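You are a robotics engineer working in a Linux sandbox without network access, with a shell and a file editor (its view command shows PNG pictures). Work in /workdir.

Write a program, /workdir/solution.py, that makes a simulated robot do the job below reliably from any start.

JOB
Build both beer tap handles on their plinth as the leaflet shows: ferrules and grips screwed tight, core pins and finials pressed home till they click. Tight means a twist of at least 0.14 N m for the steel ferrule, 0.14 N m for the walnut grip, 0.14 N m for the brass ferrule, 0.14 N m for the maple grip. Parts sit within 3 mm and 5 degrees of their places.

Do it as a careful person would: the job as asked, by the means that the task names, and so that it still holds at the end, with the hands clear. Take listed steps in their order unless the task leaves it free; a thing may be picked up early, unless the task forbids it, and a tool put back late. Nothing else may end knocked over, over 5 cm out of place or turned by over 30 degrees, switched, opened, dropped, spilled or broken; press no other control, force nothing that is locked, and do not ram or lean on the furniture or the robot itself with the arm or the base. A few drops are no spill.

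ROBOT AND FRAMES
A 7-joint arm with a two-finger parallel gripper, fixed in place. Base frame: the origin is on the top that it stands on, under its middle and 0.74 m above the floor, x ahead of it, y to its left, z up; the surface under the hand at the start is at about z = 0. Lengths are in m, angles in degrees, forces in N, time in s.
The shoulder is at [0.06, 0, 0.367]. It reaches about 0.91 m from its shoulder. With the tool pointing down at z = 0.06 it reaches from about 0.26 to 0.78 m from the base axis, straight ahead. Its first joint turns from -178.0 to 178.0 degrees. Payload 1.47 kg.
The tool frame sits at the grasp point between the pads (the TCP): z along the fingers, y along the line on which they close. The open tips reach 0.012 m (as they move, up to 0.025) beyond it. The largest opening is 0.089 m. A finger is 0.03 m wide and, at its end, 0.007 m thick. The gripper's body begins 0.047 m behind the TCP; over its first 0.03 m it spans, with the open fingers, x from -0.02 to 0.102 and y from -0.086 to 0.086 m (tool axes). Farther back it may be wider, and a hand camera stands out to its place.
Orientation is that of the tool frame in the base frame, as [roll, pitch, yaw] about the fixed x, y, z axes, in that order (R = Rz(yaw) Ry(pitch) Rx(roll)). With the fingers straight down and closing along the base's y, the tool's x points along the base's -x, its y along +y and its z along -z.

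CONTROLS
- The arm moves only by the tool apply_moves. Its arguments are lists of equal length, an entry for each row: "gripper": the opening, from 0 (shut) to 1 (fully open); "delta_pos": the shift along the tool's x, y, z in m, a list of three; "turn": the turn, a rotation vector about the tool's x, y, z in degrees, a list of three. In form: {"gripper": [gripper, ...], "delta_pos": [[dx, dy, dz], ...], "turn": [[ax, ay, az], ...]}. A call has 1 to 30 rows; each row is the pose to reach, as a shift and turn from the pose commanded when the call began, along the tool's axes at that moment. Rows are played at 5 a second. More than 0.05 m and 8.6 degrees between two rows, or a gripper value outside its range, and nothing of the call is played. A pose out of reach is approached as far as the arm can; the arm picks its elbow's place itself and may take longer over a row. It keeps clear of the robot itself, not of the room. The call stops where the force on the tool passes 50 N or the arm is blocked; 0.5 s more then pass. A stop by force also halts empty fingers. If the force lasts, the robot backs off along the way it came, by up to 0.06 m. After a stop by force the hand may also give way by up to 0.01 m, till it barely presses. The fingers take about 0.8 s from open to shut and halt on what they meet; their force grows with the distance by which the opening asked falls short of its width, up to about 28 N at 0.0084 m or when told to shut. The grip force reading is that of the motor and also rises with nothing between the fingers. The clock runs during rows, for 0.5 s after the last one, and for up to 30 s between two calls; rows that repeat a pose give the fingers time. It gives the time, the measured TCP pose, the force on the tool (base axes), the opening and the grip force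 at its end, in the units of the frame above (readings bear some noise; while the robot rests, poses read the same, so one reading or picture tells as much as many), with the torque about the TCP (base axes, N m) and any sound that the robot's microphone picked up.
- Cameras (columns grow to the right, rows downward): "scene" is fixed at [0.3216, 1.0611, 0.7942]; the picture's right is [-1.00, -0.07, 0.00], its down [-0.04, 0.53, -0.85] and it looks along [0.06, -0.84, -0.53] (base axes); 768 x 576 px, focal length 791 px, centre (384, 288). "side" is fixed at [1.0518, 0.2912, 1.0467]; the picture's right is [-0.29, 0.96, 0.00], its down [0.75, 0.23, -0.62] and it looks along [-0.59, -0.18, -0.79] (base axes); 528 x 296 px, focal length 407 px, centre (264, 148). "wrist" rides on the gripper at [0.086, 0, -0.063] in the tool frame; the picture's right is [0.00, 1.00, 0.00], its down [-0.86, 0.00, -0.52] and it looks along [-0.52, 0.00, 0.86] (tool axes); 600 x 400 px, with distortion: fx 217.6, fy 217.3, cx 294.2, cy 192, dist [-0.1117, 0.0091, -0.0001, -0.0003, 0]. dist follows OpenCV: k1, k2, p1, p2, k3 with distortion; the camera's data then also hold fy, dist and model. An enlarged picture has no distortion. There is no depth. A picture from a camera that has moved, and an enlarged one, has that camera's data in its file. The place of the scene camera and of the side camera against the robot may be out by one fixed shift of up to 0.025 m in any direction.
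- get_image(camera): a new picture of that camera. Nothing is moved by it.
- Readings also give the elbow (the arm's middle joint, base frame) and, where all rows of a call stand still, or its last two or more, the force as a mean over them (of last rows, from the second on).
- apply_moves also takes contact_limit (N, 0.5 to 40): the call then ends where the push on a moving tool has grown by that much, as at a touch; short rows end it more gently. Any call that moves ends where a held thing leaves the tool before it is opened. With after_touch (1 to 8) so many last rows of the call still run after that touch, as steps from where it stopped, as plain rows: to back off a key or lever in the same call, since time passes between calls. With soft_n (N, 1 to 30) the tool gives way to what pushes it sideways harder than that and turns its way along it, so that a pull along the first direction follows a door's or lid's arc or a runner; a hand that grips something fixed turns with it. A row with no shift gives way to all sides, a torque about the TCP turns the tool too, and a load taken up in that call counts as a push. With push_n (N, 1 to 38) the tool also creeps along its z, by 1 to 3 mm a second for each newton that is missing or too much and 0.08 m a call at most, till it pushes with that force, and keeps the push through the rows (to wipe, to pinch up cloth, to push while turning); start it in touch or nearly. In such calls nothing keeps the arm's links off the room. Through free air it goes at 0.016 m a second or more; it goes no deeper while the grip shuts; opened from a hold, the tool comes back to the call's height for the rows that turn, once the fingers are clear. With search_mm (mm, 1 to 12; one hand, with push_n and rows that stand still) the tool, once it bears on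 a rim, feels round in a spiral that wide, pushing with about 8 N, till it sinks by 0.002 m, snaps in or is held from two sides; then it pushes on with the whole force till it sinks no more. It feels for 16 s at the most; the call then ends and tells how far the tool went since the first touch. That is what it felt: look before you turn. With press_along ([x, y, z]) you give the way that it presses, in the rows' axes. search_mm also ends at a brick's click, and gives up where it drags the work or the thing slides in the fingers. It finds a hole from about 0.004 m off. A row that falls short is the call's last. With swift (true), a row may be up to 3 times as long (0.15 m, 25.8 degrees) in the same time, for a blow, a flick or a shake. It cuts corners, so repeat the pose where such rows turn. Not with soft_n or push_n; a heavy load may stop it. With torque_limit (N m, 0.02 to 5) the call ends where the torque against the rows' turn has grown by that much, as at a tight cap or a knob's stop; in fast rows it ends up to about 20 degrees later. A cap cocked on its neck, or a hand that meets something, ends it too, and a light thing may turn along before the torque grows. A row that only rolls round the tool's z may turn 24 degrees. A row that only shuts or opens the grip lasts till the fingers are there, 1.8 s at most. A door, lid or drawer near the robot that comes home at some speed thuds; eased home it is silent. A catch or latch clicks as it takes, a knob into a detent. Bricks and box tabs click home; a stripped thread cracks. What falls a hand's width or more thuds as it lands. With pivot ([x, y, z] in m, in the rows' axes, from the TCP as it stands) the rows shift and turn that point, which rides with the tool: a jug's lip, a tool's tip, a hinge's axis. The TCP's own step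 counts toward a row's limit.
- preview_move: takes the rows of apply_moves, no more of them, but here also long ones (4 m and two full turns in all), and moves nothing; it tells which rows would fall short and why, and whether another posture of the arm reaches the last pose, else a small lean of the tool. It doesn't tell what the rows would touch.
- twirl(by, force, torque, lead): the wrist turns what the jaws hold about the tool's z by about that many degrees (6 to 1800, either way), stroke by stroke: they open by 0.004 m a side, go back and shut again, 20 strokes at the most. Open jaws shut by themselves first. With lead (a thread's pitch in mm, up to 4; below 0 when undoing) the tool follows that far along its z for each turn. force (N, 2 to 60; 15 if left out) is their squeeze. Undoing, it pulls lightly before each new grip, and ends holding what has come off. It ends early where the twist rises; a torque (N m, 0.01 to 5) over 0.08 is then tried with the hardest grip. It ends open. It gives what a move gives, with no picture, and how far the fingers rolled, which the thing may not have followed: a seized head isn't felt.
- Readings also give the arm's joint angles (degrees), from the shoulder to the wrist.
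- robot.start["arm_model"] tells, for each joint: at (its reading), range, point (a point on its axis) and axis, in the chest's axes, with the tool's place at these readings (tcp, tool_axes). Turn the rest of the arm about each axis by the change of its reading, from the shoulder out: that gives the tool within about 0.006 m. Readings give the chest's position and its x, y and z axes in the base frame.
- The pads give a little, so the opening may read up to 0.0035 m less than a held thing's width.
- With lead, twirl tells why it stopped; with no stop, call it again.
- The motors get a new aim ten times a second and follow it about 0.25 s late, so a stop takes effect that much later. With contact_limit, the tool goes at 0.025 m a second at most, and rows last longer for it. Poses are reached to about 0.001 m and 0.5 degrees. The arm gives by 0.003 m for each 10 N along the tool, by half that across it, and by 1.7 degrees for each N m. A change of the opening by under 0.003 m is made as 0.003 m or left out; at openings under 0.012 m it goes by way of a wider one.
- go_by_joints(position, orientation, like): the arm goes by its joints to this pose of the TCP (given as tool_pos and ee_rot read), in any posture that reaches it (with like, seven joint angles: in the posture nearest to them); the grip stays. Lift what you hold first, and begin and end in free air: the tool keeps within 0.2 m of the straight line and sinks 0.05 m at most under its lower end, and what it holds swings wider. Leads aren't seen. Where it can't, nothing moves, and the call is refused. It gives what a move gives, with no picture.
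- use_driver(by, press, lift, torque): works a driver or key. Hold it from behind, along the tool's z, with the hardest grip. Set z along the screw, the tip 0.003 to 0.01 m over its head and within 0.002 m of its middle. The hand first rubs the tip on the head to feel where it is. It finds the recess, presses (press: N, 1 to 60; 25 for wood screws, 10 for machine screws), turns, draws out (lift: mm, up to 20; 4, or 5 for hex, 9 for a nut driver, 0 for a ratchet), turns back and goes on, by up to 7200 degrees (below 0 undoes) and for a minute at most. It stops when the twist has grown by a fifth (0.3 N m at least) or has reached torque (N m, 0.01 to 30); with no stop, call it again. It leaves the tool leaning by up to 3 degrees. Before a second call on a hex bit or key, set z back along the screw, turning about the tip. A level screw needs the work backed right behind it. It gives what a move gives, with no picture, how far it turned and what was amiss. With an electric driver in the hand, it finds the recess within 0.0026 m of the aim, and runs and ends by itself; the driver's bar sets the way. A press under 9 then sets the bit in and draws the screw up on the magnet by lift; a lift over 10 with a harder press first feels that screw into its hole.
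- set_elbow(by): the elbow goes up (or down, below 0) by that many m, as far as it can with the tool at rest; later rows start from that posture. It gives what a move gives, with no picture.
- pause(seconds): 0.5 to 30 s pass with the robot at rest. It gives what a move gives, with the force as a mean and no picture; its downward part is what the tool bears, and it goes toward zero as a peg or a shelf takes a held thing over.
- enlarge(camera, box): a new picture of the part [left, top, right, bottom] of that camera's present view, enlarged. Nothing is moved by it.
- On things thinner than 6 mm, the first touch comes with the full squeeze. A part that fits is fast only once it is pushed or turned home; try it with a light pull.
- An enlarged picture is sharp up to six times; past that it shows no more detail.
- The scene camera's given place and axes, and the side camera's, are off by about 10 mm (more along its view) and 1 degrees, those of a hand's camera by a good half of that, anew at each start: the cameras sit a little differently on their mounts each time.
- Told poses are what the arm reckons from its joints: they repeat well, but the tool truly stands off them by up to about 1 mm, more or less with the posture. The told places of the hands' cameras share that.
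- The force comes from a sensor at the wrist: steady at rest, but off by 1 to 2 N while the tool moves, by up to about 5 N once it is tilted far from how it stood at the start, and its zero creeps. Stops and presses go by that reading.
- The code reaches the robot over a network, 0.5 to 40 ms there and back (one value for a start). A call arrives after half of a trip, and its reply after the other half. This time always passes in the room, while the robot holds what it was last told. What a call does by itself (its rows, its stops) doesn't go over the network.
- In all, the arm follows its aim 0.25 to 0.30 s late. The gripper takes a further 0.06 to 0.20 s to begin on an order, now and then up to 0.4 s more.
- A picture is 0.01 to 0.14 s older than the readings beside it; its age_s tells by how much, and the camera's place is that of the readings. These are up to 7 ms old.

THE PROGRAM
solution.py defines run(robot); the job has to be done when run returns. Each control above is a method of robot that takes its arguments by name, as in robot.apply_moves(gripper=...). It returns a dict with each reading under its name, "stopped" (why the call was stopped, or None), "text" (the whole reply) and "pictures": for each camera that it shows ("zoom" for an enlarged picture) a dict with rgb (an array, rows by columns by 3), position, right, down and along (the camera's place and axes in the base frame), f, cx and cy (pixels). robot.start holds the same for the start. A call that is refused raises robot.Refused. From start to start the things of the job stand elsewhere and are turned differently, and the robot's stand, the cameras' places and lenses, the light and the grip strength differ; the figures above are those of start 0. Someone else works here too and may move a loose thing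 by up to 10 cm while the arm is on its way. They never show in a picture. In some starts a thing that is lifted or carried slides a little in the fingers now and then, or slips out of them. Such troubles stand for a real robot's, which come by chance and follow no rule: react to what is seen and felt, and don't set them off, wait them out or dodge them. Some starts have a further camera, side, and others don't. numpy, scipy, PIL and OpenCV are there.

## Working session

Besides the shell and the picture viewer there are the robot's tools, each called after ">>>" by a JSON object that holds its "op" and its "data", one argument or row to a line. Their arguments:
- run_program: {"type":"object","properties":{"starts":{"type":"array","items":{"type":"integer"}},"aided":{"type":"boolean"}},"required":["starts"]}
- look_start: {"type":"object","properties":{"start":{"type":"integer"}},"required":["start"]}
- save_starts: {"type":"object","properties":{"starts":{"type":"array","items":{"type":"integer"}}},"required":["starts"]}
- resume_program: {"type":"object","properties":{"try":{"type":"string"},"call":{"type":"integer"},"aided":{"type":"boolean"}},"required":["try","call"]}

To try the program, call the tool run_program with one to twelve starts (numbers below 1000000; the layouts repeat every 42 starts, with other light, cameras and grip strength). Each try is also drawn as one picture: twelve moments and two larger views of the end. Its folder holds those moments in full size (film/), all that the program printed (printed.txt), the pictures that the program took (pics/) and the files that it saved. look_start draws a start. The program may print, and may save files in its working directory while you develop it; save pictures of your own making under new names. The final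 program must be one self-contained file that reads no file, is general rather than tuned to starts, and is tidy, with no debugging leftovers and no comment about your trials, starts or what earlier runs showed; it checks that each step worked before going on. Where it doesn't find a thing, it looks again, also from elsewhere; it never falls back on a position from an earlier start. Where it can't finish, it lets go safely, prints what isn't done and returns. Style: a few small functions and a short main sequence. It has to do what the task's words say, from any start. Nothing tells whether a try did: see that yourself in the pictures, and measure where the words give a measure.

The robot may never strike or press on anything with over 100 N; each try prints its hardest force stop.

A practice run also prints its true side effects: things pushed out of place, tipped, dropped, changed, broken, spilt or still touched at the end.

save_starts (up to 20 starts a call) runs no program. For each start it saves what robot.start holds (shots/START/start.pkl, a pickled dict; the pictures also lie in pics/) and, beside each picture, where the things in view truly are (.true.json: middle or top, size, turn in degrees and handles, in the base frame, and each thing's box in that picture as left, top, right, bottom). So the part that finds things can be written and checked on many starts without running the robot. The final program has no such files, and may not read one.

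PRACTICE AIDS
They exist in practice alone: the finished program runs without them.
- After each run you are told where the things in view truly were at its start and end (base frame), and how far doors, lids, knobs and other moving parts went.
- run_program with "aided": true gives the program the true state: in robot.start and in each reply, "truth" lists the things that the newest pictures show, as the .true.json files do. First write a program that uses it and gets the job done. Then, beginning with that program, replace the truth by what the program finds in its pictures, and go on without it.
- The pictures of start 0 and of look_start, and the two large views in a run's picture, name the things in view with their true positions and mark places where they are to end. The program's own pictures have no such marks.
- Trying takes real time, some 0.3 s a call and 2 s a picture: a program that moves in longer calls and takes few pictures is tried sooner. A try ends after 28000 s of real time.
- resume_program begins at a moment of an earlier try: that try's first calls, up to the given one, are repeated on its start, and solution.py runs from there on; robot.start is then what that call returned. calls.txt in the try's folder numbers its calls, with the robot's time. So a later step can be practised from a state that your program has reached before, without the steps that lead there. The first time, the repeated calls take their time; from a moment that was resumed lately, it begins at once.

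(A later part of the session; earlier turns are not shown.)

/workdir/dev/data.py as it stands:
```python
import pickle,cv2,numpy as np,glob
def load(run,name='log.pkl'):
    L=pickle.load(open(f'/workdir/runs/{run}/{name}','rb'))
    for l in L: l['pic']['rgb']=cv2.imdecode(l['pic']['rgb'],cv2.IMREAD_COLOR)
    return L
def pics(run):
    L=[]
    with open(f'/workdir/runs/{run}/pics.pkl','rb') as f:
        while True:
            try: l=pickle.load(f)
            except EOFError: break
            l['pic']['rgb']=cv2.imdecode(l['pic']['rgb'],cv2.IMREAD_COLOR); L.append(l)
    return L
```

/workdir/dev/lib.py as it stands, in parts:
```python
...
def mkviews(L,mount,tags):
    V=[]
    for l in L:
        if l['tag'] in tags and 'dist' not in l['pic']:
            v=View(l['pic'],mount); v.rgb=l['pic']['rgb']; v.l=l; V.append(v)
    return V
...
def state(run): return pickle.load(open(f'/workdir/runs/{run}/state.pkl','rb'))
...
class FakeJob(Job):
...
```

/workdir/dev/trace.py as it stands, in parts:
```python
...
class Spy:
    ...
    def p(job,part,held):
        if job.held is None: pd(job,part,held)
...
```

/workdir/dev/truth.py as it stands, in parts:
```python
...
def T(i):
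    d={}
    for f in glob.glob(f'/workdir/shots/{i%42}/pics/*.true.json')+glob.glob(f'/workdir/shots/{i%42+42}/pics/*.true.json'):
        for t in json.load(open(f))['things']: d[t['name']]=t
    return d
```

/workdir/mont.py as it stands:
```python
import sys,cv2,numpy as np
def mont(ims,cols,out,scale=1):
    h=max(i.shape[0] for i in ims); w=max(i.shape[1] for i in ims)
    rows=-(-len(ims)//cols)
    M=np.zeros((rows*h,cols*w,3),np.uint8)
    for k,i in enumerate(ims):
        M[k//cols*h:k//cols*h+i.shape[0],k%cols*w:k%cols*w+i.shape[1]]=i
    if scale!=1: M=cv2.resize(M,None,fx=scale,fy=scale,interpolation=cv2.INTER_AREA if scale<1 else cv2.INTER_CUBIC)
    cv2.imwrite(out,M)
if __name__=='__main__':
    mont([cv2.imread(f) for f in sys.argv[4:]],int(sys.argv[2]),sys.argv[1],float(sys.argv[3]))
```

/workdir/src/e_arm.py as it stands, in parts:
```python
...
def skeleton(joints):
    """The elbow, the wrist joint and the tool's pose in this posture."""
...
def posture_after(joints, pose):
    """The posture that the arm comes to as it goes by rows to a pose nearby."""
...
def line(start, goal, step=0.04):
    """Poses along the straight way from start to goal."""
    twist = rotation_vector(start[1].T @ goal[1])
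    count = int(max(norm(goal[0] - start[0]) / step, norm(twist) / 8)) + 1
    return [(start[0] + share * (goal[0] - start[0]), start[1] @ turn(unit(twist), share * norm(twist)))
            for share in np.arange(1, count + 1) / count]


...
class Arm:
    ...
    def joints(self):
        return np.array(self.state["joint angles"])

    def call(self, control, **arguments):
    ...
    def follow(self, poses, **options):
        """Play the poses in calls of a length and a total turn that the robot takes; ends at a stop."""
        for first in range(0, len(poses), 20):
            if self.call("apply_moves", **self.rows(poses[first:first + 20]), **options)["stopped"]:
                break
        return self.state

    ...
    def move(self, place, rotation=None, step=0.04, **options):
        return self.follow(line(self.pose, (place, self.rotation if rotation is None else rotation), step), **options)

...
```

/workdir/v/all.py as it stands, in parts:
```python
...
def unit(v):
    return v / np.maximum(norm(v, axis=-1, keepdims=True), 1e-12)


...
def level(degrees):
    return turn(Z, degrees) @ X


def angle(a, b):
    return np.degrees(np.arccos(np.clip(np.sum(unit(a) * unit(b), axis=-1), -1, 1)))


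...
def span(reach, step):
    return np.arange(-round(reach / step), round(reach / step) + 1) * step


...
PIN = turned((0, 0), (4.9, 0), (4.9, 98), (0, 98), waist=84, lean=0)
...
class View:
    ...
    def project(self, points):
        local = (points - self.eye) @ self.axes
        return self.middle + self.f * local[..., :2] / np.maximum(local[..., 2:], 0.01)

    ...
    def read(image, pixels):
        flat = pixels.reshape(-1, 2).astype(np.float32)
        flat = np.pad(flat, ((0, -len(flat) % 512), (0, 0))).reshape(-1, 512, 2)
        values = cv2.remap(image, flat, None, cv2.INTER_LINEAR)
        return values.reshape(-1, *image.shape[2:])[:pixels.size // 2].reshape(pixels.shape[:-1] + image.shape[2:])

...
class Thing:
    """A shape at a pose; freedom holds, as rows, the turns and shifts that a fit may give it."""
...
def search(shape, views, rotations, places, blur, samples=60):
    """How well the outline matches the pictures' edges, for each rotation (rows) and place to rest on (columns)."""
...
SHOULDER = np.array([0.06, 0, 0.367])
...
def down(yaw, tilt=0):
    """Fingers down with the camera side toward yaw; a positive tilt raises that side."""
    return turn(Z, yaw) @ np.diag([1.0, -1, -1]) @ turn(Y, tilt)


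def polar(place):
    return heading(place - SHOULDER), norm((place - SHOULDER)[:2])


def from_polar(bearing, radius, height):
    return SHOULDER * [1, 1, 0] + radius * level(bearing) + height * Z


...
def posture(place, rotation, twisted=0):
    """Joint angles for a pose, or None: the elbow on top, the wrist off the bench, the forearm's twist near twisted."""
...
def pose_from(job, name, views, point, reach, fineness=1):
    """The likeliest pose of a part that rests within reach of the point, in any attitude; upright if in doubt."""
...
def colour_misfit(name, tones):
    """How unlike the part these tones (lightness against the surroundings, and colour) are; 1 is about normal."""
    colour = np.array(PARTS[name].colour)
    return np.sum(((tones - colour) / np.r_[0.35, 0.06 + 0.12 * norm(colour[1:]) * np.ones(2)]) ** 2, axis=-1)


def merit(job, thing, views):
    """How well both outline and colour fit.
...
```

```bash
cd /workdir && grep -h -B3 'left the tool' runs/02[2-4]*/log.txt | grep -v '^##' | sed -E 's/\[-?1[0-9]{2}\.[0-9], [^]]*\]//; s/q \[[^]]*\]//; s/Tz [-0-9.]+//' | cut -c1-170 | grep -v enlarge
```

```text
365 take mv5  t 599.0 [0.1692, -0.2952, 0.1047]  F [0.3, 0.0, -0.6]   w 0.026 | hardest press of base, trunk or arm so far: 57 N
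366 set_down mv1  t 600.7 [0.1692, -0.2949, 0.1095]  F [0.1, 0.1, -0.4]   w 0.026 | hardest press of base, trunk or arm so far: 57 N
369 set_down mv20  t 603.8 [0.2437, -0.3616, 0.0989]  F [-0.1, 0.2, 0.1]   w 0.0 | hardest press of base, trunk or arm so far: 57 N ; stopped in row 12: the held thing le
--
173 take/close_on mv1  t 261.4 [0.1574, 0.5336, 0.0286]  F [0.3, -0.2, 0.6]   w 0.0252 | 
174 take mv6  t 263.1 [0.1574, 0.5327, 0.1036]  F [0.6, -0.6, -0.4]   w 0.0252 | 
175 seat mv1  t 263.9 [0.1576, 0.5338, 0.1098]  F [0.5, -0.5, -0.5]   w 0.0252 | 
176 seat go_by_joints  t 265.6 [0.3068, 0.2783, 0.113]  F [1.1, -0.7, 0.1]   w 0.0 | stopped: the held thing left the tool
--
244 take/close_on mv1  t 344.9 [0.3387, 0.3061, 0.075]  F [-0.2, -0.1, -0.2]   w 0.0411 | 
245 take/close_on mv15 {'contact_limit': 4} t 348.5 [0.339, 0.306, 0.0297]  F [-0.4, -0.3, 0.3]   w 0.0411 | 
246 take/close_on mv1  t 349.6 [0.339, 0.306, 0.0297]  F [-0.2, -0.2, 0.3]   w 0.0258 | 
247 take mv6  t 351.0 [0.3385, 0.3059, 0.0693]  F [-0.3, 0.0, -0.6]   w 0.0075 | stopped in row 5: the held thing left the tool
--
418 take/close_on mv1  t 827.2 [0.2258, -0.3823, 0.0782]  F [-0.7, 1.0, 0.1]   w 0.0496 | 
419 take/close_on mv15 {'contact_limit': 4} t 830.8 [0.2236, -0.3659, 0.0364]  F [-0.5, 0.9, 0.5]   w 0.0496 | 
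420 take/close_on mv1  t 831.9 [0.2236, -0.3659, 0.0365]  F [-0.2, 1.2, 0.6]   w 0.0337 | 
421 take mv6  t 833.8 [0.2262, -0.3815, 0.1068]  F [-0.4, 1.2, 0.5]   w 0.0 | stopped in row 6: the held thing left the tool
--
186 take/close_on mv1  t 326.2 [0.3568, 0.3075, 0.0744]  F [0.3, -0.1, -1.0]   w 0.0336 | 
187 take/close_on mv16 {'contact_limit': 4} t 330.4 [0.3686, 0.3229, 0.0328]  F [0.3, 0.1, -0.4]   w 0.0336 | stopped in row 16: contact
188 take/close_on mv1  t 331.5 [0.3686, 0.3228, 0.0327]  F [0.4, -0.1, -0.8]   w 0.026 | 
189 take mv6  t 333.4 [0.3583, 0.3067, 0.1048]  F [0.1, 0.0, -1.0]   w 0.0 | stopped in row 6: the held thing left the tool
--
860 take/close_on mv15 {'contact_limit': 4} t 1650.9 [0.4493, 0.0002, 0.032]  F [0.1, 0.3, -0.6]   w 0.0448 | 
861 take/close_on mv1  t 1652.1 [0.4492, -0.0001, 0.0319]  F [-0.2, 0.1, -0.7]   w 0.0267 | 
862 take mv6  t 1653.8 [0.4304, 0.0016, 0.1025]  F [0.1, 0.1, -1.6]   w 0.0267 | 
863 set_down mv3  t 1656.7 [0.4306, 0.0015, 0.201]  F [0.2, 0.5, -0.9]   w 0.0 | heard: thud ; stopped in row 3: the held thing left the tool
--
1001 take/close_on mv1  t 1843.5 [0.0306, 0.4456, 0.0745]  F [0.2, 0.2, 0.1]   w 0.044 | 
1002 take/close_on mv15 {'contact_limit': 4} t 1847.1 [0.0304, 0.4458, 0.0294]  F [0.4, 0.2, 0.0]   w 0.044 | 
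1003 take/close_on mv1  t 1848.8 [0.0305, 0.4458, 0.0295]  F [0.1, 0.1, 0.1]   w 0.028 | 
1004 take mv6  t 1850.7 [0.0312, 0.4453, 0.1047]  F [0.3, 0.2, 0.0]   w 0.0 | stopped in row 6: the held thing left the tool
--
161 take/close_on mv1  t 227.8 [0.2605, 0.5517, 0.0326]  F [-0.1, -0.6, 0.9]   w 0.0281 | 
162 take mv5  t 230.1 [0.2593, 0.5362, 0.1043]  F [-0.5, -0.4, -0.1]   w 0.0281 | 
163 set_down mv1  t 232.5 [0.2587, 0.536, 0.1102]  F [0.2, -0.6, -0.7]   w 0.0281 | 
164 set_down go_by_joints  t 234.6 [0.0154, 0.4594, 0.1076]  F [-2.0, -0.7, -0.1]   w 0.0 | heard: thud ; stopped: the held thing left the tool
--
238 take mv6  t 319.9 [0.0442, 0.4757, 0.1021]  F [0.4, -0.3, -0.2]   w 0.0287 | 
239 set_down mv1  t 321.2 [0.0432, 0.476, 0.11]  F [0.3, -0.6, -0.2]   w 0.0287 | 
set_down go_by_joints REFUSED it found no way there; nothing moved
242 set_down mv20  t 324.9 [0.0294, 0.4614, 0.1017]  F [-0.1, -0.5, 1.5]   w 0.0 | stopped in row 17: the held thing left the tool
--
164 take mv5  t 252.0 [0.3159, 0.1343, 0.1042]  F [-1.5, -0.5, -1.0]   w 0.0258 | 
165 set_down mv1  t 253.6 [0.3155, 0.1346, 0.11]  F [-1.1, -0.4, -0.6]   w 0.0258 | 
set_down go_by_joints REFUSED it found no way there; nothing moved
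168 set_down mv20  t 256.0 [0.2994, 0.2253, 0.0959]  F [-2.2, 0.1, 0.4]   w 0.0 | stopped in row 10: the held thing left the tool
--
258 take/close_on mv1  t 368.5 [0.3562, 0.3023, 0.0752]  F [-0.3, -0.1, 0.0]   w 0.0422 | 
259 take/close_on mv15 {'contact_limit': 4} t 372.1 [0.3563, 0.3027, 0.0301]  F [-0.2, -0.1, -0.1]   w 0.0422 | 
260 take/close_on mv1  t 373.7 [0.3566, 0.3028, 0.0304]  F [0.1, 0.0, 0.2]   w 0.0255 | 
261 take mv5  t 375.3 [0.3569, 0.3024, 0.1055]  F [-0.1, 0.1, 0.1]   w 0.0 | stopped in row 5: the held thing left the tool
--
513 set_down mv3  t 729.0 [0.038, -0.3257, 0.1998]  F [-1.0, -1.4, -0.1]   w 0.0258 | 
set_down go_by_joints REFUSED it found no way there; nothing moved
516 set_down mv20  t 733.6 [0.4597, -0.0386, 0.1819]  F [2.1, 0.2, -0.9]   w 0.0258 | 
517 set_down mv13  t 736.6 [0.334, 0.3078, 0.2001]  F [0.5, 1.9, -0.2]   w 0.0 | heard: thud ; stopped in row 13: the held thing left the tool
--
160 set_down mv1  t 271.7 [0.359, 0.2361, 0.1406]  F [-0.4, 0.3, -0.8]   w 0.026 | 
set_down go_by_joints REFUSED it found no way there; nothing moved
162 set_down PREVIEW row 20 (row 20: joint 7 at its end (1 is at the shoulder); short by 0.004 m and 38.0 degrees; another posture of the arm reaches the last pose)
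163 set_down go_by_joints  t 274.6 [0.2546, 0.302, 0.1153]  F [-2.3, 0.4, -0.4]   w 0.0 | stopped: the held thing left the tool
--
394 set_down mv1  t 725.5 [0.2382, 0.5539, 0.1105]  F [0.1, 0.1, -0.5]   w 0.0328 | 
set_down go_by_joints REFUSED it found no way there; nothing moved
397 set_down mv20  t 730.1 [0.0688, 0.4755, 0.1158]  F [0.5, 0.1, -0.8]   w 0.0328 | 
398 set_down mv7  t 732.2 [0.0048, 0.4227, 0.1097]  F [0.0, 0.1, -0.2]   w 0.0 | stopped in row 7: the held thing left the tool
--
182 take/close_on mv16 {'contact_limit': 4} t 297.4 [0.3524, 0.3073, 0.0296]  F [0.0, -0.1, 0.1]   w 0.0411 | 
183 take/close_on mv1  t 298.8 [0.3524, 0.307, 0.0295]  F [0.0, -0.7, 0.4]   w 0.0258 | 
184 take mv6  t 300.5 [0.3509, 0.3082, 0.1053]  F [-0.3, 0.1, -0.3]   w 0.0218 | 
185 seat mv1  t 301.2 [0.351, 0.3083, 0.1064]  F [-0.2, 0.0, -0.2]   w 0.0 | stopped in row 1: the held thing left the tool
--
689 take/close_on mv1  t 1357.5 [0.3666, 0.1169, 0.0318]  F [-0.4, -0.1, 0.5]   w 0.0388 | 
690 take mv6  t 1359.2 [0.3652, 0.1163, 0.1072]  F [0.0, 0.1, 0.5]   w 0.0388 | 
691 seat mv4  t 1360.7 [0.3659, 0.1169, 0.2601]  F [-0.2, -0.1, 0.6]   w 0.0388 | 
692 seat go_by_joints  t 1361.9 [0.4089, 0.0157, 0.2598]  F [-0.1, -2.7, 0.2]   w 0.0092 | heard: thud ; stopped: the held thing left the tool
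--
911 take/close_on mv1  t 1648.9 [0.2647, 0.0166, 0.0738]  F [-0.3, 0.1, 0.5]   w 0.0452 | 
912 take/close_on mv16 {'contact_limit': 4} t 1652.7 [0.2648, 0.0154, 0.0286]  F [-0.6, -0.2, 0.7]   w 0.0452 | 
913 take/close_on mv1  t 1653.8 [0.2647, 0.0153, 0.0286]  F [-0.7, -0.7, 4.0]   w 0.0279 | 
914 take mv5  t 1655.2 [0.2642, 0.0158, 0.0898]  F [-0.6, -0.2, 0.4]   w 0.0 | stopped in row 5: the held thing left the tool
```

```bash
cd /workdir && awk '/^429 /,/^470 /' runs/024_start6/log.txt | grep -v '^##' | sed -E 's/Tz [-0-9.]+//; s/F \[[^]]*\]//' | cut -c1-250
```

```text
429 take mv6  t 1008.6 [0.1548, -0.3209, 0.1825] [179.8, 0.2, -71.9]   q [-70, -10, -4, 155, -2, 35, 0] w 0.0099 | 
430 seat mv2  t 1009.7 [0.1552, -0.3207, 0.2597] [179.9, 0.1, -71.9]   q [-72, -21, -2, 150, -1, 52, -1] w 0.0099 | 
seat go_by_joints REFUSED it found no way there; nothing moved
433 seat mv13  t 1013.5 [0.2356, -0.1269, 0.2601] [179.8, 0.0, -35.6]   q [-75, -64, 37, 166, 34, 75, -30] w 0.0099 | 
434 seat PREVIEW row 2 (row 2: the arm would meet the robot's body; short by 0.014 m and 0.0 degrees; another posture of the arm reaches the last pose)
seat go_by_joints REFUSED it found no way there; nothing moved
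437 seat mv13  t 1016.7 [0.2361, -0.127, 0.2602] [180.0, 0.0, -65.6]   q [-81, -68, 42, 166, 39, 79, -6] w 0.0099 | 
438 seat PREVIEW row 2 (row 2: the arm would meet the robot's body; short by 0.018 m and 0.0 degrees; another posture of the arm reaches the last pose)
seat go_by_joints REFUSED it found no way there; nothing moved
441 seat mv15  t 1020.4 [0.2362, -0.1261, 0.2593] [-180.0, 0.0, -6.0]   q [-75, -64, 38, 166, 35, 75, -61] w 0.0099 | 
442 seat PREVIEW row 2 (row 2: the arm would meet the robot's body; short by 0.008 m and 0.0 degrees; another posture of the arm reaches the last pose)
seat go_by_joints REFUSED it found no way there; nothing moved
445 seat mv15  t 1024.1 [0.2356, -0.1265, 0.2601] [-180.0, 0.0, -95.5]   q [-94, -80, 49, 164, 48, 91, 14] w 0.0099 | 
446 seat PREVIEW row 2 (row 2: the arm would meet the robot's body; short by 0.023 m and 0.0 degrees; another posture of the arm reaches the last pose)
seat go_by_joints REFUSED it found no way there; nothing moved
449 seat mv20  t 1028.7 [0.2358, -0.1266, 0.2595] [179.9, 0.0, 24.1]   q [-76, -64, 38, 166, 35, 75, -91] w 0.0099 | 
450 seat PREVIEW row 2 (row 2: the arm would meet the robot's body; short by 0.008 m and 0.0 degrees; another posture of the arm reaches the last pose)
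seat go_by_joints REFUSED it found no way there; nothing moved
453 seat mv20  t 1033.4 [0.2323, -0.1241, 0.2724] [-179.5, -0.4, -64.4]   q [-94, -81, 46, 163, 46, 92, -18] w 0.0099 | 
454 seat mv14  t 1037.0 [0.2356, -0.1271, 0.2598] [-179.8, -0.1, -125.7]   q [-105, -93, 53, 162, 55, 103, 35] w 0.0099 | 
455 seat PREVIEW row 2 (row 2: the arm would meet the robot's body; short by 0.008 m and 0.0 degrees; another posture of the arm reaches the last pose)
seat go_by_joints REFUSED it found no way there; nothing moved
458 seat mv20  t 1041.6 [0.2248, -0.1219, 0.284] [179.6, -1.5, 17.6]   q [-76, -70, 32, 165, 32, 82, -86] w 0.0099 | 
459 seat mv5  t 1043.2 [0.2358, -0.1259, 0.2601] [179.8, -0.3, 53.9]   q [-75, -64, 37, 166, 35, 75, -121] w 0.0099 | 
460 seat PREVIEW row 2 (row 2: the arm would meet the robot's body; short by 0.008 m and 0.0 degrees; another posture of the arm reaches the last pose)
seat go_by_joints REFUSED it found no way there; nothing moved
462 seat PREVIEW row 18, 19, 20 (row 18: the arm would meet the robot's body; short by 0.001 m and 117.0 degrees; another posture of the arm reaches the last pose)
seat go_by_joints REFUSED it found no way there; nothing moved
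465 seat mv20  t 1047.9 [0.2325, -0.1237, 0.272] [-179.6, -0.8, -50.6]   q [-97, -84, 47, 163, 48, 96, -34] w 0.0099 | 
seat go_by_joints REFUSED it found no way there; nothing moved
468 seat mv20  t 1052.5 [0.2299, -0.1265, 0.2698] [-179.8, 0.6, -146.6]   q [-111, -98, 50, 161, 55, 110, 51] w 0.0099 | 
469 seat mv2  t 1053.5 [0.2361, -0.1271, 0.2601] [-179.9, 0.2, -155.9]   q [-109, -98, 53, 162, 57, 108, 62] w 0.0099 | 
470 seat PREVIEW row 2 (row 2: the arm would meet the robot's body; short by 0.027 m and 0.0 degrees; another posture of the arm reaches the last pose)
```

```bash
cd /workdir && cat dev/truth.py; cat > v/q5.py <<'E'
import sys; sys.path.insert(0,'/workdir/dev')
from lib import *
from truth import T
import re
rows=[]
for i in range(42):
    t=T(i); p=[v for k,v in t.items() if 'plinth' in k][0]
    c=np.array(p['centre'])*[1,1,0]; d=level(p['yaw'])
    s=sorted((polar(c+k*.052*d)[::-1] for k in (-1,1)))
    q=posture(from_polar(s[0][1],s[0][0],.26),down(s[0][1]))
    rows.append((round(s[0][0],3),round(s[0][1]),i,None if q is None else round(q[1])))
print(sorted(rows)[:20])
G=[]
for f in glob.glob('runs/02[2-4]*/log.txt'):
    for l in open(f):
        m=re.search(r'go_by_joints .* q (\[.*?\])',l)
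        if m: G.append(eval(m[1]))
G=np.array(G); print(len(G))
for b in range(-120,150,20):
    g=G[(G[:,0]>=b)&(G[:,0]<b+20)]
    if len(g): print(b,len(g),g[g[:,1].argmin()])
print('low bend',G[G[:,5].argsort()[:8]]); print('big j3',G[abs(G[:,2]).argsort()[::-1][:14]])
E
python3 v/q5.py
```

```text
import json,glob,numpy as np
def T(i):
    d={}
    for f in glob.glob(f'/workdir/shots/{i%42}/pics/*.true.json')+glob.glob(f'/workdir/shots/{i%42+42}/pics/*.true.json'):
        for t in json.load(open(f))['things']: d[t['name']]=t
    return dTraceback (most recent call last):
  File "/workdir/v/q5.py", line 7, in <module>
    t=T(i); p=[v for k,v in t.items() if 'plinth' in k][0]
              ~~~~~~~~~~~~~~~~~~~~~~~~~~~~~~~~~~~~~~~~~^^^
IndexError: list index out of range
```

```bash
cd /workdir && python3 -c "
import sys; sys.path.insert(0,'dev')
from truth import T
t=T(6); print([(k,v['centre'],v['yaw']) for k,v in t.items() if 'rack' in k or v['size'][0]>.1 or 'stud' in k])"; sed -i "s/if 'plinth' in k\]/if abs(v['size'][0]-.24)<.045 and 'rack' not in k]/" v/q5.py; python3 v/q5.py
```

```text
[('barrel handle rack', [0.411, 0.122, 0.02], -134.0)]Traceback (most recent call last):
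  File "/workdir/v/q5.py", line 7, in <module>
    t=T(i); p=[v for k,v in t.items() if abs(v['size'][0]-.24)<.045 and 'rack' not in k][0]
              ~~~~~~~~~~~~~~~~~~~~~~~~~~~~~~~~~~~~~~~~~~~~~~~~~~~~~~~~~~~~~~~~~~~~~~~~~~^^^
IndexError: list index out of range
```

```bash
cd /workdir && grep -l -i 'stud\|plinth' dev/*.py v/*.py | head -20; python3 -c "
import sys; sys.path.insert(0,'dev')
from truth import T
import json,glob
for i in (0,5,6): print([(k,v['centre'],v['yaw']) for k,v in T(i).items() if 'rack' in k or 'pin' in k]);
print(list(T(0))); d=json.load(open('shots/0/pics/000_scene.true.json')); print([k for k in d])"; grep -h studs runs/02[34]*/events.txt | cut -c1-120
```

```text
dev/dims.py
dev/f1.py
dev/f2.py
dev/g1.py
dev/g11.py
dev/g13.py
dev/g14.py
dev/g2.py
dev/g4.py
dev/g8.py
dev/h4.py
dev/lib.py
dev/n3.py
dev/p1.py
dev/p3.py
dev/p4.py
dev/r2.py
dev/r3.py
dev/r4.py
dev/r5.py
[('steel core pin', [0.568, -0.017, 0.063], 40.0), ('brass core pin', [0.245, -0.273, 0.063], 43.0), ('barrel handle rack', [0.504, 0.057, 0.02], -140.0), ('hop handle rack', [0.179, -0.201, 0.02], -137.0)]
[('steel core pin', [0.499, 0.003, 0.063], 45.0), ('brass core pin', [0.199, -0.324, 0.063], 49.0), ('hop handle rack', [0.125, -0.26, 0.02], -131.0), ('barrel handle rack', [0.429, 0.073, 0.02], -135.0)]
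[('steel core pin', [0.482, 0.055, 0.063], 46.0), ('brass core pin', [0.157, -0.321, 0.063], 40.0), ('barrel handle rack', [0.411, 0.122, 0.02], -134.0)]
['red collar', 'white collar', 'wooden barrel', 'black collar', 'blue collar', 'wooden hop cone', 'steel ferrule', 'walnut grip', 'steel core pin', 'steel finial', 'brass ferrule', 'maple grip', 'brass core pin', 'brass finial', 'barrel handle rack', 'tap handle leaflet', 'hop handle rack']
['time_s', 'things']
19 studs {'brass': array([ 0.3075, -0.1279,  0.    ]), 'steel': array([ 0.3813, -0.0546,  0.    ])} mount [ 0.0023  0.00
16 studs {'brass': array([ 0.3084, -0.1266,  0.    ]), 'steel': array([ 0.382 , -0.0531,  0.    ])} mount [ 0.004  -0.00
16 studs {'brass': array([0.4719, 0.2068, 0.    ]), 'steel': array([0.3679, 0.2068, 0.    ])} mount [-0.0021 -0.0083  0.
16 studs {'brass': array([0.3069, 0.1274, 0.    ]), 'steel': array([0.3075, 0.2314, 0.    ])} mount [-0.0034 -0.      0.
16 studs {'brass': array([ 0.2357, -0.1266,  0.    ]), 'steel': array([ 0.3093, -0.0531,  0.    ])} mount [-0.0039  0.01
16 studs {'brass': array([0.3073, 0.1282, 0.    ]), 'steel': array([0.3077, 0.2322, 0.    ])} mount [-0.0005 -0.0057  0.
18 studs {'brass': array([ 0.3418, -0.0912,  0.    ]), 'steel': array([ 0.4154, -0.0177,  0.    ])} mount [-0.0044  0.00
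19 studs {'brass': array([ 0.3075, -0.1279,  0.    ]), 'steel': array([ 0.3811, -0.0545,  0.    ])} mount [ 0.0028  0.00
16 studs {'brass': array([ 0.3084, -0.1266,  0.    ]), 'steel': array([ 0.382 , -0.0531,  0.    ])} mount [ 0.0049 -0.00
16 studs {'brass': array([0.4717, 0.2069, 0.    ]), 'steel': array([0.3677, 0.2068, 0.    ])} mount [-0.0019 -0.0088  0.
16 studs {'brass': array([0.2562, 0.079 , 0.    ]), 'steel': array([0.2566, 0.183 , 0.    ])} mount [ 0.0049 -0.0039  0.
16 studs {'brass': array([0.4716, 0.3044, 0.    ]), 'steel': array([0.3676, 0.3045, 0.    ])} mount [ 0.0078 -0.0014  0.
16 studs {'brass': array([ 0.2357, -0.1264,  0.    ]), 'steel': array([ 0.3095, -0.0531,  0.    ])} mount [-0.0042  0.01
18 studs {'brass': array([ 0.3418, -0.0912,  0.    ]), 'steel': array([ 0.4153, -0.0177,  0.    ])} mount [-0.0047  0.00
```

```bash
cd /workdir && python3 - <<'E'
s=open('v/q5.py').read()
a=s.index("    t=T(i)"); b=s.index("    s=sorted")
s=s[:a]+"""    t=T(i)
    if not all(k in t for k in ('steel core pin','brass core pin')): print('missing',i); continue
    A,B=(np.array(t[k]['centre'])*[1,1,0] for k in ('steel core pin','brass core pin')); d=unit(A-B); n=np.cross(Z,d); n*=np.sign(n@((A+B)/2-SHOULDER)); c=(A+B)/2-.098*n
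"""+s[b:]
open('v/q5.py','w').write(s)
E
python3 v/q5.py
```

```text
[(np.float64(0.186), -36, 6, -64), (np.float64(0.22), -48, 28, -52), (np.float64(0.221), 30, 23, -51), (np.float64(0.222), -45, 33, -51), (np.float64(0.225), -36, 5, -50), (np.float64(0.228), -41, 35, -49), (np.float64(0.238), 27, 7, -46), (np.float64(0.25), -15, 18, -42), (np.float64(0.253), -27, 13, -41), (np.float64(0.262), -31, 4, -39), (np.float64(0.263), -47, 31, -39), (np.float64(0.265), -22, 0, -38), (np.float64(0.27), 33, 34, -37), (np.float64(0.271), 26, 15, -37), (np.float64(0.272), -71, 12, -36), (np.float64(0.273), -27, 8, -36), (np.float64(0.273), -27, 11, -36), (np.float64(0.281), -48, 40, -34), (np.float64(0.283), -29, 3, -33), (np.float64(0.289), -18, 38, -32)]
5148
-120 49 [-105  -43   -2  154   -1   70    2]
-100 136 [-95 -44   2 155   1  69  -1]
-80 284 [-75 -77  28 165  30  88 -31]
-60 442 [-49 -43   0 142   0  83   0]
-40 526 [-40 -42   0 146   0  70   0]
-20 727 [  -8  -50   -1  179  -10   47 -122]
0 847 [ 12 -44   0 143   0  82   0]
20 852 [ 22 -54   1 169   0  65   0]
40 608 [ 46 -44   0 148   0  77   0]
60 390 [ 61 -43   1 146   1  72  -1]
80 195 [ 93 -44   0 155   0  69   0]
100 64 [106 -43   2 154   1  70  -1]
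low bend [[  73   46    4  103  157  -85  -11]
 [  78   47    2  142    0  -74   -1]
 [-107   54   -1  142  -54  -74  -13]
 [  12   54    1  141  -54  -72  -14]
 [  28   41    2  144    0  -70   -1]
 [  14   54    2  138  -53  -70  -11]
 [ -92   40    0  148  -57  -69   -8]
 [  59   41    0  145   56  -68    5]]
big j3 [[-93  91  72 155 -24   8 -84]
 [ -4  -9 -44 154 132 -40 124]
 [ -5  -8 -43 154 133 -39 123]
 [-75 -77  28 165  30  88 -31]
 [-75 -76  28 165  30  88 -32]
 [  2   0 -23 146   1  34  40]
 [  2   0 -22 147   0  34  42]
 [  9   2 -21 108   1  62  -1]
 [ 33   6  21 155 -58  15 -63]
 [ 47  -1  21 148 -20  62 -21]
 [-13 -22  19 149  19  51 -63]
 [ 15  -2  19 148   1  33  -1]
 [ 58   0 -19 137   0  15   0]
 [  7   2 -19 109   1  62  -1]]
```

```bash
cd /workdir && cat src/a_head.py src/b_shape.py src/c_models.py src/d_view.py src/e_arm.py > solution.py && cat >> solution.py <<'E'

def swivelled(q,pose,by):
    for k in range(int(abs(by)/5)): q=posture_after(q+np.sign(by)*np.array([5,0,-6,0,-4,0,3.]),pose)
    return q
def run(robot):
    np.set_printoptions(precision=3,suppress=True,linewidth=200)
    a=Arm(robot); out=open('out.txt','w')
    def gj(pose,q):
        try: a.call("go_by_joints", position=pose[0].tolist(), orientation=Rotation.from_matrix(pose[1]).as_euler("xyz", degrees=True).tolist(), like=q.tolist()); return True
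        except robot.Refused: return False
    a.move(a.place*[1,1,0]+.4*Z)
    for b,z in ((-36,.29),(-48,.29),(-25,.29),(-60,.29)):
      for frm in (-72,40):
        for by in (0,15,30,45,-30):
            p=from_polar(frm,.36,.33),down(frm)
            if norm(a.place-p[0])>.01 and not gj(p,posture(*p)):
                a.follow(line(a.pose,(from_polar(b,.36,.33),down(b)))); print('rows out',gj(p,posture(*p)),file=out)
            pose=from_polar(b,.215,z),down(b); q=swivelled(posture(*pose),pose,by)
            ok=gj(pose,q); s=''
            if ok: s=f'{a.joints.round()} elbow {a.state["elbow"]} down '+str(robot.preview_move(**a.rows(line(pose,(pose[0]-.1*Z,pose[1])))).get('would fall short'))[:100]
            print(b,z,'from',frm,'by',by,q.round(),skeleton(q)[0],ok,s,file=out,flush=True)
E
```

```text
(no output)
```

>>> {"op": "run_program", "data": {
  "starts": [6],
  "aided": true
}}

```text
start 6: the program ran to its end; ended at 117 s after 89 calls; force stops 0; side effects: none; picture: runs/025_start6/film.png
truly, at the start (base frame, m): red collar middle [0.385, -0.022, 0.006], turned -61.0 degrees; white collar middle [0.261, 0.03, 0.006], turned -47.0 degrees; wooden barrel middle [0.511, 0.161, 0.021], turned 113.0 degrees; black collar middle [0.092, -0.305, 0.019], turned 112.0 degrees; blue collar middle [0.337, -0.11, 0.006], turned -41.0 degrees; wooden hop cone middle [0.253, -0.226, 0.021], turned 7.0 degrees; steel ferrule middle [0.233, 0.114, 0.013], turned -33.0 degrees; walnut grip middle [0.542, 0.022, 0.016], turned -51.0 degrees; steel core pin middle [0.482, 0.055, 0.063], turned 46.0 degrees; steel finial middle [0.498, -0.025, 0.015], turned 131.0 degrees; brass ferrule middle [0.191, -0.016, 0.013], turned -41.0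 degrees; maple grip middle [0.395, -0.126, 0.016], turned -8.0 degrees; brass core pin middle [0.157, -0.321, 0.063], turned 40.0 degrees; brass finial middle [0.123, -0.359, 0.03], turned 9.0 degrees; barrel handle rack middle [0.411, 0.122, 0.02], turned -134.0 degrees
truly, at the end (base frame, m): red collar middle [0.385, -0.022, 0.006], turned -61.0 degrees; white collar middle [0.261, 0.03, 0.006], turned -47.0 degrees; wooden barrel middle [0.511, 0.161, 0.021], turned 113.0 degrees; black collar middle [0.092, -0.305, 0.019], turned 112.0 degrees; blue collar middle [0.337, -0.11, 0.006], turned -41.0 degrees; wooden hop cone middle [0.253, -0.226, 0.021], turned 7.0 degrees; steel ferrule middle [0.233, 0.114, 0.013], turned -33.0 degrees; walnut grip middle [0.542, 0.022, 0.016], turned -51.0 degrees; steel core pin middle [0.482, 0.055, 0.063], turned 46.0 degrees; steel finial middle [0.498, -0.025, 0.015], turned 131.0 degrees; brass ferrule middle [0.191, -0.016, 0.013], turned -41.0 degrees; maple grip middle [0.395, -0.126, 0.016], turned -8.0 degrees; brass core pin middle [0.157, -0.321, 0.063], turned 40.0 degrees; brass finial middle [0.123, -0.359, 0.03], turned 9.0 degrees; hop handle rack middle [0.094, -0.246, 0.02], turned -140.0 degrees; tap handle leaflet middle [0.459, -0.294, 0.133], turned -136.0 degrees
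```

```bash
cd /workdir && cut -c1-220 runs/025_start6/out.txt
```

```text
-36 0.29 from -72 by 0 [-36. -55.   0. 164.  -0.  70.   0.] [-0.11   0.123  0.578] False 
-36 0.29 from -72 by 15 [-20. -56. -14. 164. -12.  72.  12.] [-0.147  0.063  0.571] True [-20. -57. -14. 164. -12.  72.  12.] elbow [-0.1481, 0.0632, 0.57] down None
-36 0.29 from -72 by 30 [ -5. -61. -26. 163. -24.  76.  23.] [-0.174 -0.002  0.551] True [ -7. -60. -25. 164. -22.  75.  22.] elbow [-0.172, 0.005, 0.5541] down None
-36 0.29 from -72 by 45 [  8. -68. -36. 162. -33.  83.  34.] [-0.188 -0.068  0.517] True [  8. -68. -36. 162. -34.  82.  34.] elbow [-0.1889, -0.0678, 0.516] down None
-36 0.29 from -72 by -30 [-67. -61.  26. 163.  24.  76. -23.] [-0.01   0.224  0.551] False 
-36 0.29 from 40 by 0 [-36. -55.   0. 164.  -0.  70.   0.] [-0.11   0.123  0.578] False 
-36 0.29 from 40 by 15 [-20. -56. -14. 164. -12.  72.  12.] [-0.147  0.063  0.571] True [-20. -57. -14. 164. -12.  72.  12.] elbow [-0.148, 0.0609, 0.5709] down None
-36 0.29 from 40 by 30 [ -5. -61. -26. 163. -24.  76.  23.] [-0.174 -0.002  0.551] True [ -7. -60. -26. 163. -23.  75.  22.] elbow [-0.171, 0.0041, 0.5542] down None
-36 0.29 from 40 by 45 [  8. -68. -36. 162. -33.  83.  34.] [-0.188 -0.068  0.517] True [  8. -68. -36. 162. -34.  83.  34.] elbow [-0.1889, -0.068, 0.5151] down None
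-36 0.29 from 40 by -30 [-67. -61.  26. 163.  24.  76. -23.] [-0.01   0.224  0.551] False 
-48 0.29 from -72 by 0 [-48. -55.   0. 164.  -0.  70.   0.] [-0.08   0.156  0.578] False 
-48 0.29 from -72 by 15 [-32. -56. -14. 164. -12.  72.  12.] [-0.13   0.104  0.571] False 
-48 0.29 from -72 by 30 [-17. -61. -26. 163. -24.  76.  23.] [-0.17   0.046  0.551] True [-18. -60. -26. 163. -23.  76.  23.] elbow [-0.1671, 0.049, 0.553] down None
-48 0.29 from -72 by 45 [ -4. -68. -36. 162. -33.  83.  34.] [-0.197 -0.015  0.517] True [ -4. -67. -36. 162. -33.  82.  34.] elbow [-0.194, -0.0118, 0.5219] down None
-48 0.29 from -72 by -30 [-79. -61.  26. 163.  24.  76. -23.] [0.038 0.233 0.551] True [-81. -62.  28. 163.  25.  77. -25.] elbow [0.0469, 0.238, 0.546] down None
-48 0.29 from 40 by 0 [-48. -55.   0. 164.  -0.  70.   0.] [-0.08   0.156  0.578] False 
-48 0.29 from 40 by 15 [-32. -56. -14. 164. -12.  72.  12.] [-0.13   0.104  0.571] False 
-48 0.29 from 40 by 30 [-17. -61. -26. 163. -24.  76.  23.] [-0.17   0.046  0.551] True [-18. -60. -26. 163. -23.  76.  23.] elbow [-0.1671, 0.0489, 0.5531] down None
-48 0.29 from 40 by 45 [ -4. -68. -36. 162. -33.  83.  34.] [-0.197 -0.015  0.517] True [ -4. -68. -36. 162. -33.  82.  33.] elbow [-0.196, -0.0111, 0.519] down None
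-48 0.29 from 40 by -30 [-79. -61.  26. 163.  24.  76. -23.] [0.038 0.233 0.551] True [-81. -62.  28. 163.  25.  77. -25.] elbow [0.0471, 0.238, 0.545] down None
-25 0.29 from -72 by 0 [-25. -55.   0. 164.  -0.  70.   0.] [-0.13   0.089  0.578] False 
-25 0.29 from -72 by 15 [ -9. -56. -14. 164. -12.  72.  12.] [-0.155  0.022  0.571] True [ -9. -56. -14. 164. -13.  72.  12.] elbow [-0.155, 0.0201, 0.5721] down None
-25 0.29 from -72 by 30 [  6. -61. -26. 163. -24.  76.  23.] [-0.17  -0.047  0.551] True [  5. -60. -26. 163. -23.  76.  23.] elbow [-0.1681, -0.0429, 0.5531] down None
-25 0.29 from -72 by 45 [ 19. -68. -36. 162. -33.  83.  34.] [-0.171 -0.114  0.517] True [ 17. -66. -34. 162. -32.  81.  32.] elbow [-0.1709, -0.1008, 0.526] down None
-25 0.29 from -72 by -30 [-56. -61.  26. 163.  24.  76. -23.] [-0.051  0.206  0.551] False 
-25 0.29 from 40 by 0 [-25. -55.   0. 164.  -0.  70.   0.] [-0.13   0.089  0.578] False 
-25 0.29 from 40 by 15 [ -9. -56. -14. 164. -12.  72.  12.] [-0.155  0.022  0.571] True [ -9. -56. -14. 164. -12.  72.  12.] elbow [-0.155, 0.0208, 0.5719] down None
-25 0.29 from 40 by 30 [  6. -61. -26. 163. -24.  76.  23.] [-0.17  -0.047  0.551] True [  5. -60. -26. 163. -23.  76.  22.] elbow [-0.1679, -0.0432, 0.553] down None
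-25 0.29 from 40 by 45 [ 19. -68. -36. 162. -33.  83.  34.] [-0.171 -0.114  0.517] True [ 17. -66. -34. 162. -31.  81.  31.] elbow [-0.171, -0.1001, 0.5262] down None
-25 0.29 from 40 by -30 [-56. -61.  26. 163.  24.  76. -23.] [-0.051  0.206  0.551] False 
-60 0.29 from -72 by 0 [-60. -55.   0. 164.  -0.  70.   0.] [-0.045  0.182  0.578] False 
-60 0.29 from -72 by 15 [-44. -56. -14. 164. -12.  72.  12.] [-0.104  0.142  0.571] False 
-60 0.29 from -72 by 30 [-29. -61. -26. 163. -24.  76.  23.] [-0.155  0.093  0.551] False 
-60 0.29 from -72 by 45 [-16. -68. -36. 162. -33.  83.  34.] [-0.194  0.039  0.517] True [-15. -68. -37. 162. -34.  83.  34.] elbow [-0.1968, 0.0359, 0.513] down None
-60 0.29 from -72 by -30 [-91. -61.  26. 163.  24.  76. -23.] [0.087 0.233 0.551] True [-90. -60.  26. 164.  23.  76. -22.] elbow [0.082, 0.232, 0.5519] down None
-60 0.29 from 40 by 0 [-60. -55.   0. 164.  -0.  70.   0.] [-0.045  0.182  0.578] False 
-60 0.29 from 40 by 15 [-44. -56. -14. 164. -12.  72.  12.] [-0.104  0.142  0.571] False 
-60 0.29 from 40 by 30 [-29. -61. -26. 163. -24.  76.  23.] [-0.155  0.093  0.551] False 
-60 0.29 from 40 by 45 [-16. -68. -36. 162. -33.  83.  34.] [-0.194  0.039  0.517] True [-15. -69. -37. 162. -34.  83.  34.] elbow [-0.1969, 0.0361, 0.512] down None
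-60 0.29 from 40 by -30 [-91. -61.  26. 163.  24.  76. -23.] [0.087 0.233 0.551] True [-90. -60.  26. 163.  23.  76. -22.] elbow [0.0819, 0.2311, 0.5539] down None
```

```bash
cd /workdir && cp -r src src_old5 && cat > v/q6.py <<'E'
import sys,re; sys.path.insert(0,'/workdir/dev')
from lib import *
from multiprocessing import Pool
def work(run):
    L=pics(run); out=[]; seen=[]
    for l in open(f'/workdir/runs/{run}/events.txt'):
        m=re.match(r'(\d+) inspect (\w+ pin): (\w+ pin) at \[(.*?)\] tilt (\d+) sc (\S+) m (\S+) err \[(.*?)\]',l)
        if not m or int(m[5])<60: continue
        n=int(m[1]); P=np.array(m[4].split(),float)/1000; true=norm(np.array(m[8].split(),float))<8
        if not true and (float(m[6])<.33 or sum(norm(P-q)<.01 for q in seen)>1): continue
        seen.append(P)
        A=[x for x in L if x['n']<=n and 'inspect' in x['tag']][-3:]
        V=mkviews(A,A[0]['mount'].copy(),[A[0]['tag']]); job=FakeJob(A[0]['things']); job.grey=A[0]['grey']
        t=pose_from(job,m[3],V,P,.008)
        out.append((run,n,m[3],true,t.place,t.rotation,t.score,merit(job,t,V)))
    return out
if __name__=='__main__':
    R=sum(Pool(2).map(work,['022_start9','024_start6','024_start14']),[])
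    pickle.dump(R,open('v/pins.pkl','wb')); print(len(R))
E
export OMP_NUM_THREADS=1 OPENBLAS_NUM_THREADS=1; time python3 v/q6.py
cat > v/q7.py <<'E'
import sys,re; sys.path.insert(0,'/workdir/dev')
from lib import *
R=pickle.load(open('v/pins.pkl','rb')); C={}
for run,n,name,true,P,Rm,sc,me in R:
    if run not in C: C={run:pics(run)}
    A=[x for x in C[run] if x['n']<=n and 'inspect' in x['tag']][-3:]
    V=mkviews(A,A[0]['mount'].copy(),[A[0]['tag']]); t=Thing(name,PIN,P,Rm); F=[]; T=[]
    for v in V:
        side=unit(np.cross(t.axis,v.eye-P))
        def patch(u,w): return v.read(v.tones,v.project(P+np.array(u)[:,None,None]*t.axis+np.array(w)[None,:,None]*side))
        w=span(.0035,.00175); u=span(.04,.005)
        mid=patch(u,w); l,r=(patch(u,k*.0085+w/2).mean(1,keepdims=True) for k in (-1,1))
        c=np.median(np.minimum(norm(mid-l,axis=2).mean(1),norm(mid-r,axis=2).mean(1)))
        e=min(norm(patch(k*np.array([.041,.044]),w).mean(0)-patch(k*np.array([.055,.058]),w).mean(0),axis=1).mean() for k in (-1,1))
        s=np.median(norm(mid-np.median(mid,axis=0),axis=2).mean(1))
        F.append((c,e,s)); T.append(np.median(mid.reshape(-1,3),axis=0)-A[0]['grey']-[np.median(patch(u,[-.02,.02])[...,0]),0,0])
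    c,e,s=np.median(F,axis=0)
    print(run,n,name[:5],'TRUE ' if true else '     ',f'tilt {angle(t.axis,Z):3.0f} sc {sc:.2f} m {me:5.2f} side {c:.2f} end {e:.2f} var {s:.2f} mis {colour_misfit(name,np.median(T,axis=0)):.1f}',np.median(T,axis=0).round(2) if true else '')
E
python3 v/q7.py
```

```text
47
022_start9 670 steel       tilt  90 sc 0.40 m  0.13 side 0.27 end 0.04 var 0.02 mis 3.9 
022_start9 696 steel       tilt  90 sc 0.43 m  0.11 side 0.08 end 0.02 var 0.16 mis 5.5 
022_start9 702 steel       tilt  90 sc 0.44 m  0.20 side 0.08 end 0.02 var 0.16 mis 3.1 
022_start9 754 steel       tilt  44 sc 0.37 m  0.16 side 0.42 end 0.01 var 0.18 mis 1.4 
022_start9 782 steel       tilt  90 sc 0.59 m  0.34 side 0.60 end 0.37 var 0.02 mis 3.4 
022_start9 788 steel       tilt  71 sc 0.40 m  0.19 side 0.31 end 0.01 var 0.05 mis 2.2 
022_start9 811 steel       tilt  84 sc 0.42 m  0.17 side 0.59 end 0.26 var 0.03 mis 3.5 
022_start9 873 steel       tilt  88 sc 0.38 m  0.09 side 0.25 end 0.04 var 0.02 mis 4.3 
022_start9 879 steel       tilt  68 sc 0.34 m  0.02 side 0.54 end 0.04 var 0.13 mis 7.9 
022_start9 885 steel       tilt  71 sc 0.37 m  0.11 side 0.55 end 0.07 var 0.09 mis 2.7 
022_start9 891 steel       tilt  68 sc 0.33 m -0.09 side 0.45 end 0.10 var 0.07 mis 9.3 
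022_start9 897 steel       tilt  91 sc 0.35 m -0.06 side 0.06 end 0.03 var 0.04 mis 8.2 
022_start9 955 steel       tilt  44 sc 0.37 m  0.19 side 0.39 end 0.01 var 0.05 mis 1.4 
022_start9 978 steel TRUE  tilt  90 sc 0.60 m  0.45 side 0.24 end 0.19 var 0.05 mis 0.1 [ 0.05  0.02 -0.  ]
024_start6 528 brass TRUE  tilt  90 sc 0.45 m  0.23 side 0.84 end 0.93 var 0.27 mis 2.1 [-0.8   0.23 -0.82]
024_start6 575 brass       tilt  88 sc 0.31 m -0.39 side 0.23 end 0.38 var 0.16 mis 14.6 
024_start6 581 brass       tilt  90 sc 0.39 m -0.61 side 0.41 end 0.07 var 0.08 mis 29.2 
024_start6 589 brass       tilt  88 sc 0.41 m -0.60 side 0.38 end 0.53 var 0.03 mis 30.5 
024_start6 595 brass TRUE  tilt  87 sc 0.52 m  0.32 side 0.87 end 0.94 var 0.15 mis 1.7 [-0.75  0.24 -0.82]
024_start6 601 brass       tilt  89 sc 0.38 m -0.12 side 0.46 end 0.14 var 0.18 mis 10.6 
024_start6 615 brass       tilt  94 sc 0.40 m -0.64 side 0.66 end 0.59 var 0.04 mis 31.9 
024_start6 623 brass       tilt  94 sc 0.30 m -0.73 side 0.52 end 0.54 var 0.05 mis 30.8 
024_start6 696 brass       tilt  68 sc 0.39 m -0.64 side 0.36 end 0.12 var 0.04 mis 30.5 
024_start6 704 brass       tilt  90 sc 0.32 m -0.73 side 0.64 end 0.55 var 0.06 mis 30.6 
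024_start6 710 brass       tilt  90 sc 0.38 m -0.09 side 0.50 end 0.16 var 0.15 mis 10.5 
024_start6 722 brass       tilt  70 sc 0.36 m -0.55 side 0.38 end 0.16 var 0.10 mis 25.8 
024_start6 796 brass       tilt  71 sc 0.35 m -0.59 side 0.52 end 0.12 var 0.05 mis 31.9 
024_start6 802 brass TRUE  tilt  91 sc 0.44 m  0.23 side 0.88 end 0.94 var 0.27 mis 1.9 [-0.78  0.23 -0.82]
024_start6 808 brass TRUE  tilt  92 sc 0.47 m  0.25 side 0.84 end 0.92 var 0.24 mis 2.0 [-0.79  0.22 -0.82]
024_start6 826 brass       tilt  89 sc 0.39 m -0.43 side 0.46 end 0.06 var 0.15 mis 20.9 
024_start6 893 brass       tilt  91 sc 0.39 m -0.59 side 0.40 end 0.10 var 0.07 mis 29.6 
024_start6 907 brass       tilt  89 sc 0.37 m -0.23 side 0.47 end 0.04 var 0.08 mis 13.8 
024_start6 921 brass       tilt  94 sc 0.40 m -0.59 side 0.40 end 0.09 var 0.06 mis 28.5 
024_start6 1012 brass TRUE  tilt  90 sc 0.44 m  0.22 side 0.85 end 0.91 var 0.28 mis 2.1 [-0.8   0.23 -0.83]
024_start6 1018 brass TRUE  tilt  90 sc 0.43 m  0.22 side 0.85 end 0.92 var 0.26 mis 2.0 [-0.79  0.23 -0.84]
024_start6 1116 brass       tilt  87 sc 0.36 m -0.14 side 0.44 end 0.11 var 0.10 mis 11.1 
024_start6 1130 brass       tilt  71 sc 0.36 m -0.55 side 0.38 end 0.18 var 0.09 mis 26.6 
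024_start6 1201 brass       tilt  87 sc 0.32 m -0.36 side 0.28 end 0.39 var 0.18 mis 13.9 
024_start6 1221 brass TRUE  tilt  90 sc 0.44 m  0.22 side 0.86 end 0.93 var 0.27 mis 2.1 [-0.8   0.23 -0.82]
024_start6 1335 brass       tilt  86 sc 0.41 m -0.58 side 0.39 end 0.09 var 0.05 mis 28.4 
024_start6 1425 brass       tilt  91 sc 0.37 m -0.62 side 0.39 end 0.07 var 0.08 mis 30.0 
024_start6 1439 brass TRUE  tilt  86 sc 0.56 m  0.35 side 0.89 end 0.90 var 0.13 mis 1.8 [-0.75  0.23 -0.8 ]
024_start6 1445 brass TRUE  tilt  92 sc 0.55 m  0.35 side 0.81 end 0.84 var 0.10 mis 1.4 [-0.69  0.23 -0.81]
024_start14 437 brass TRUE  tilt  90 sc 0.61 m  0.42 side 0.91 end 1.16 var 0.06 mis 2.0 [-0.78  0.25 -0.9 ]
024_start14 485 brass       tilt  95 sc 0.34 m -0.66 side 0.44 end 0.03 var 0.09 mis 28.6 
024_start14 491 brass       tilt  91 sc 0.46 m -0.06 side 0.40 end 0.03 var 0.02 mis 12.3 
024_start14 497 brass TRUE  tilt  90 sc 0.38 m  0.19 side 0.95 end 0.86 var 0.21 mis 1.5 [-0.72  0.23 -0.88]
real	1m4.488s
user	1m24.689s
sys	0m2.270s
```

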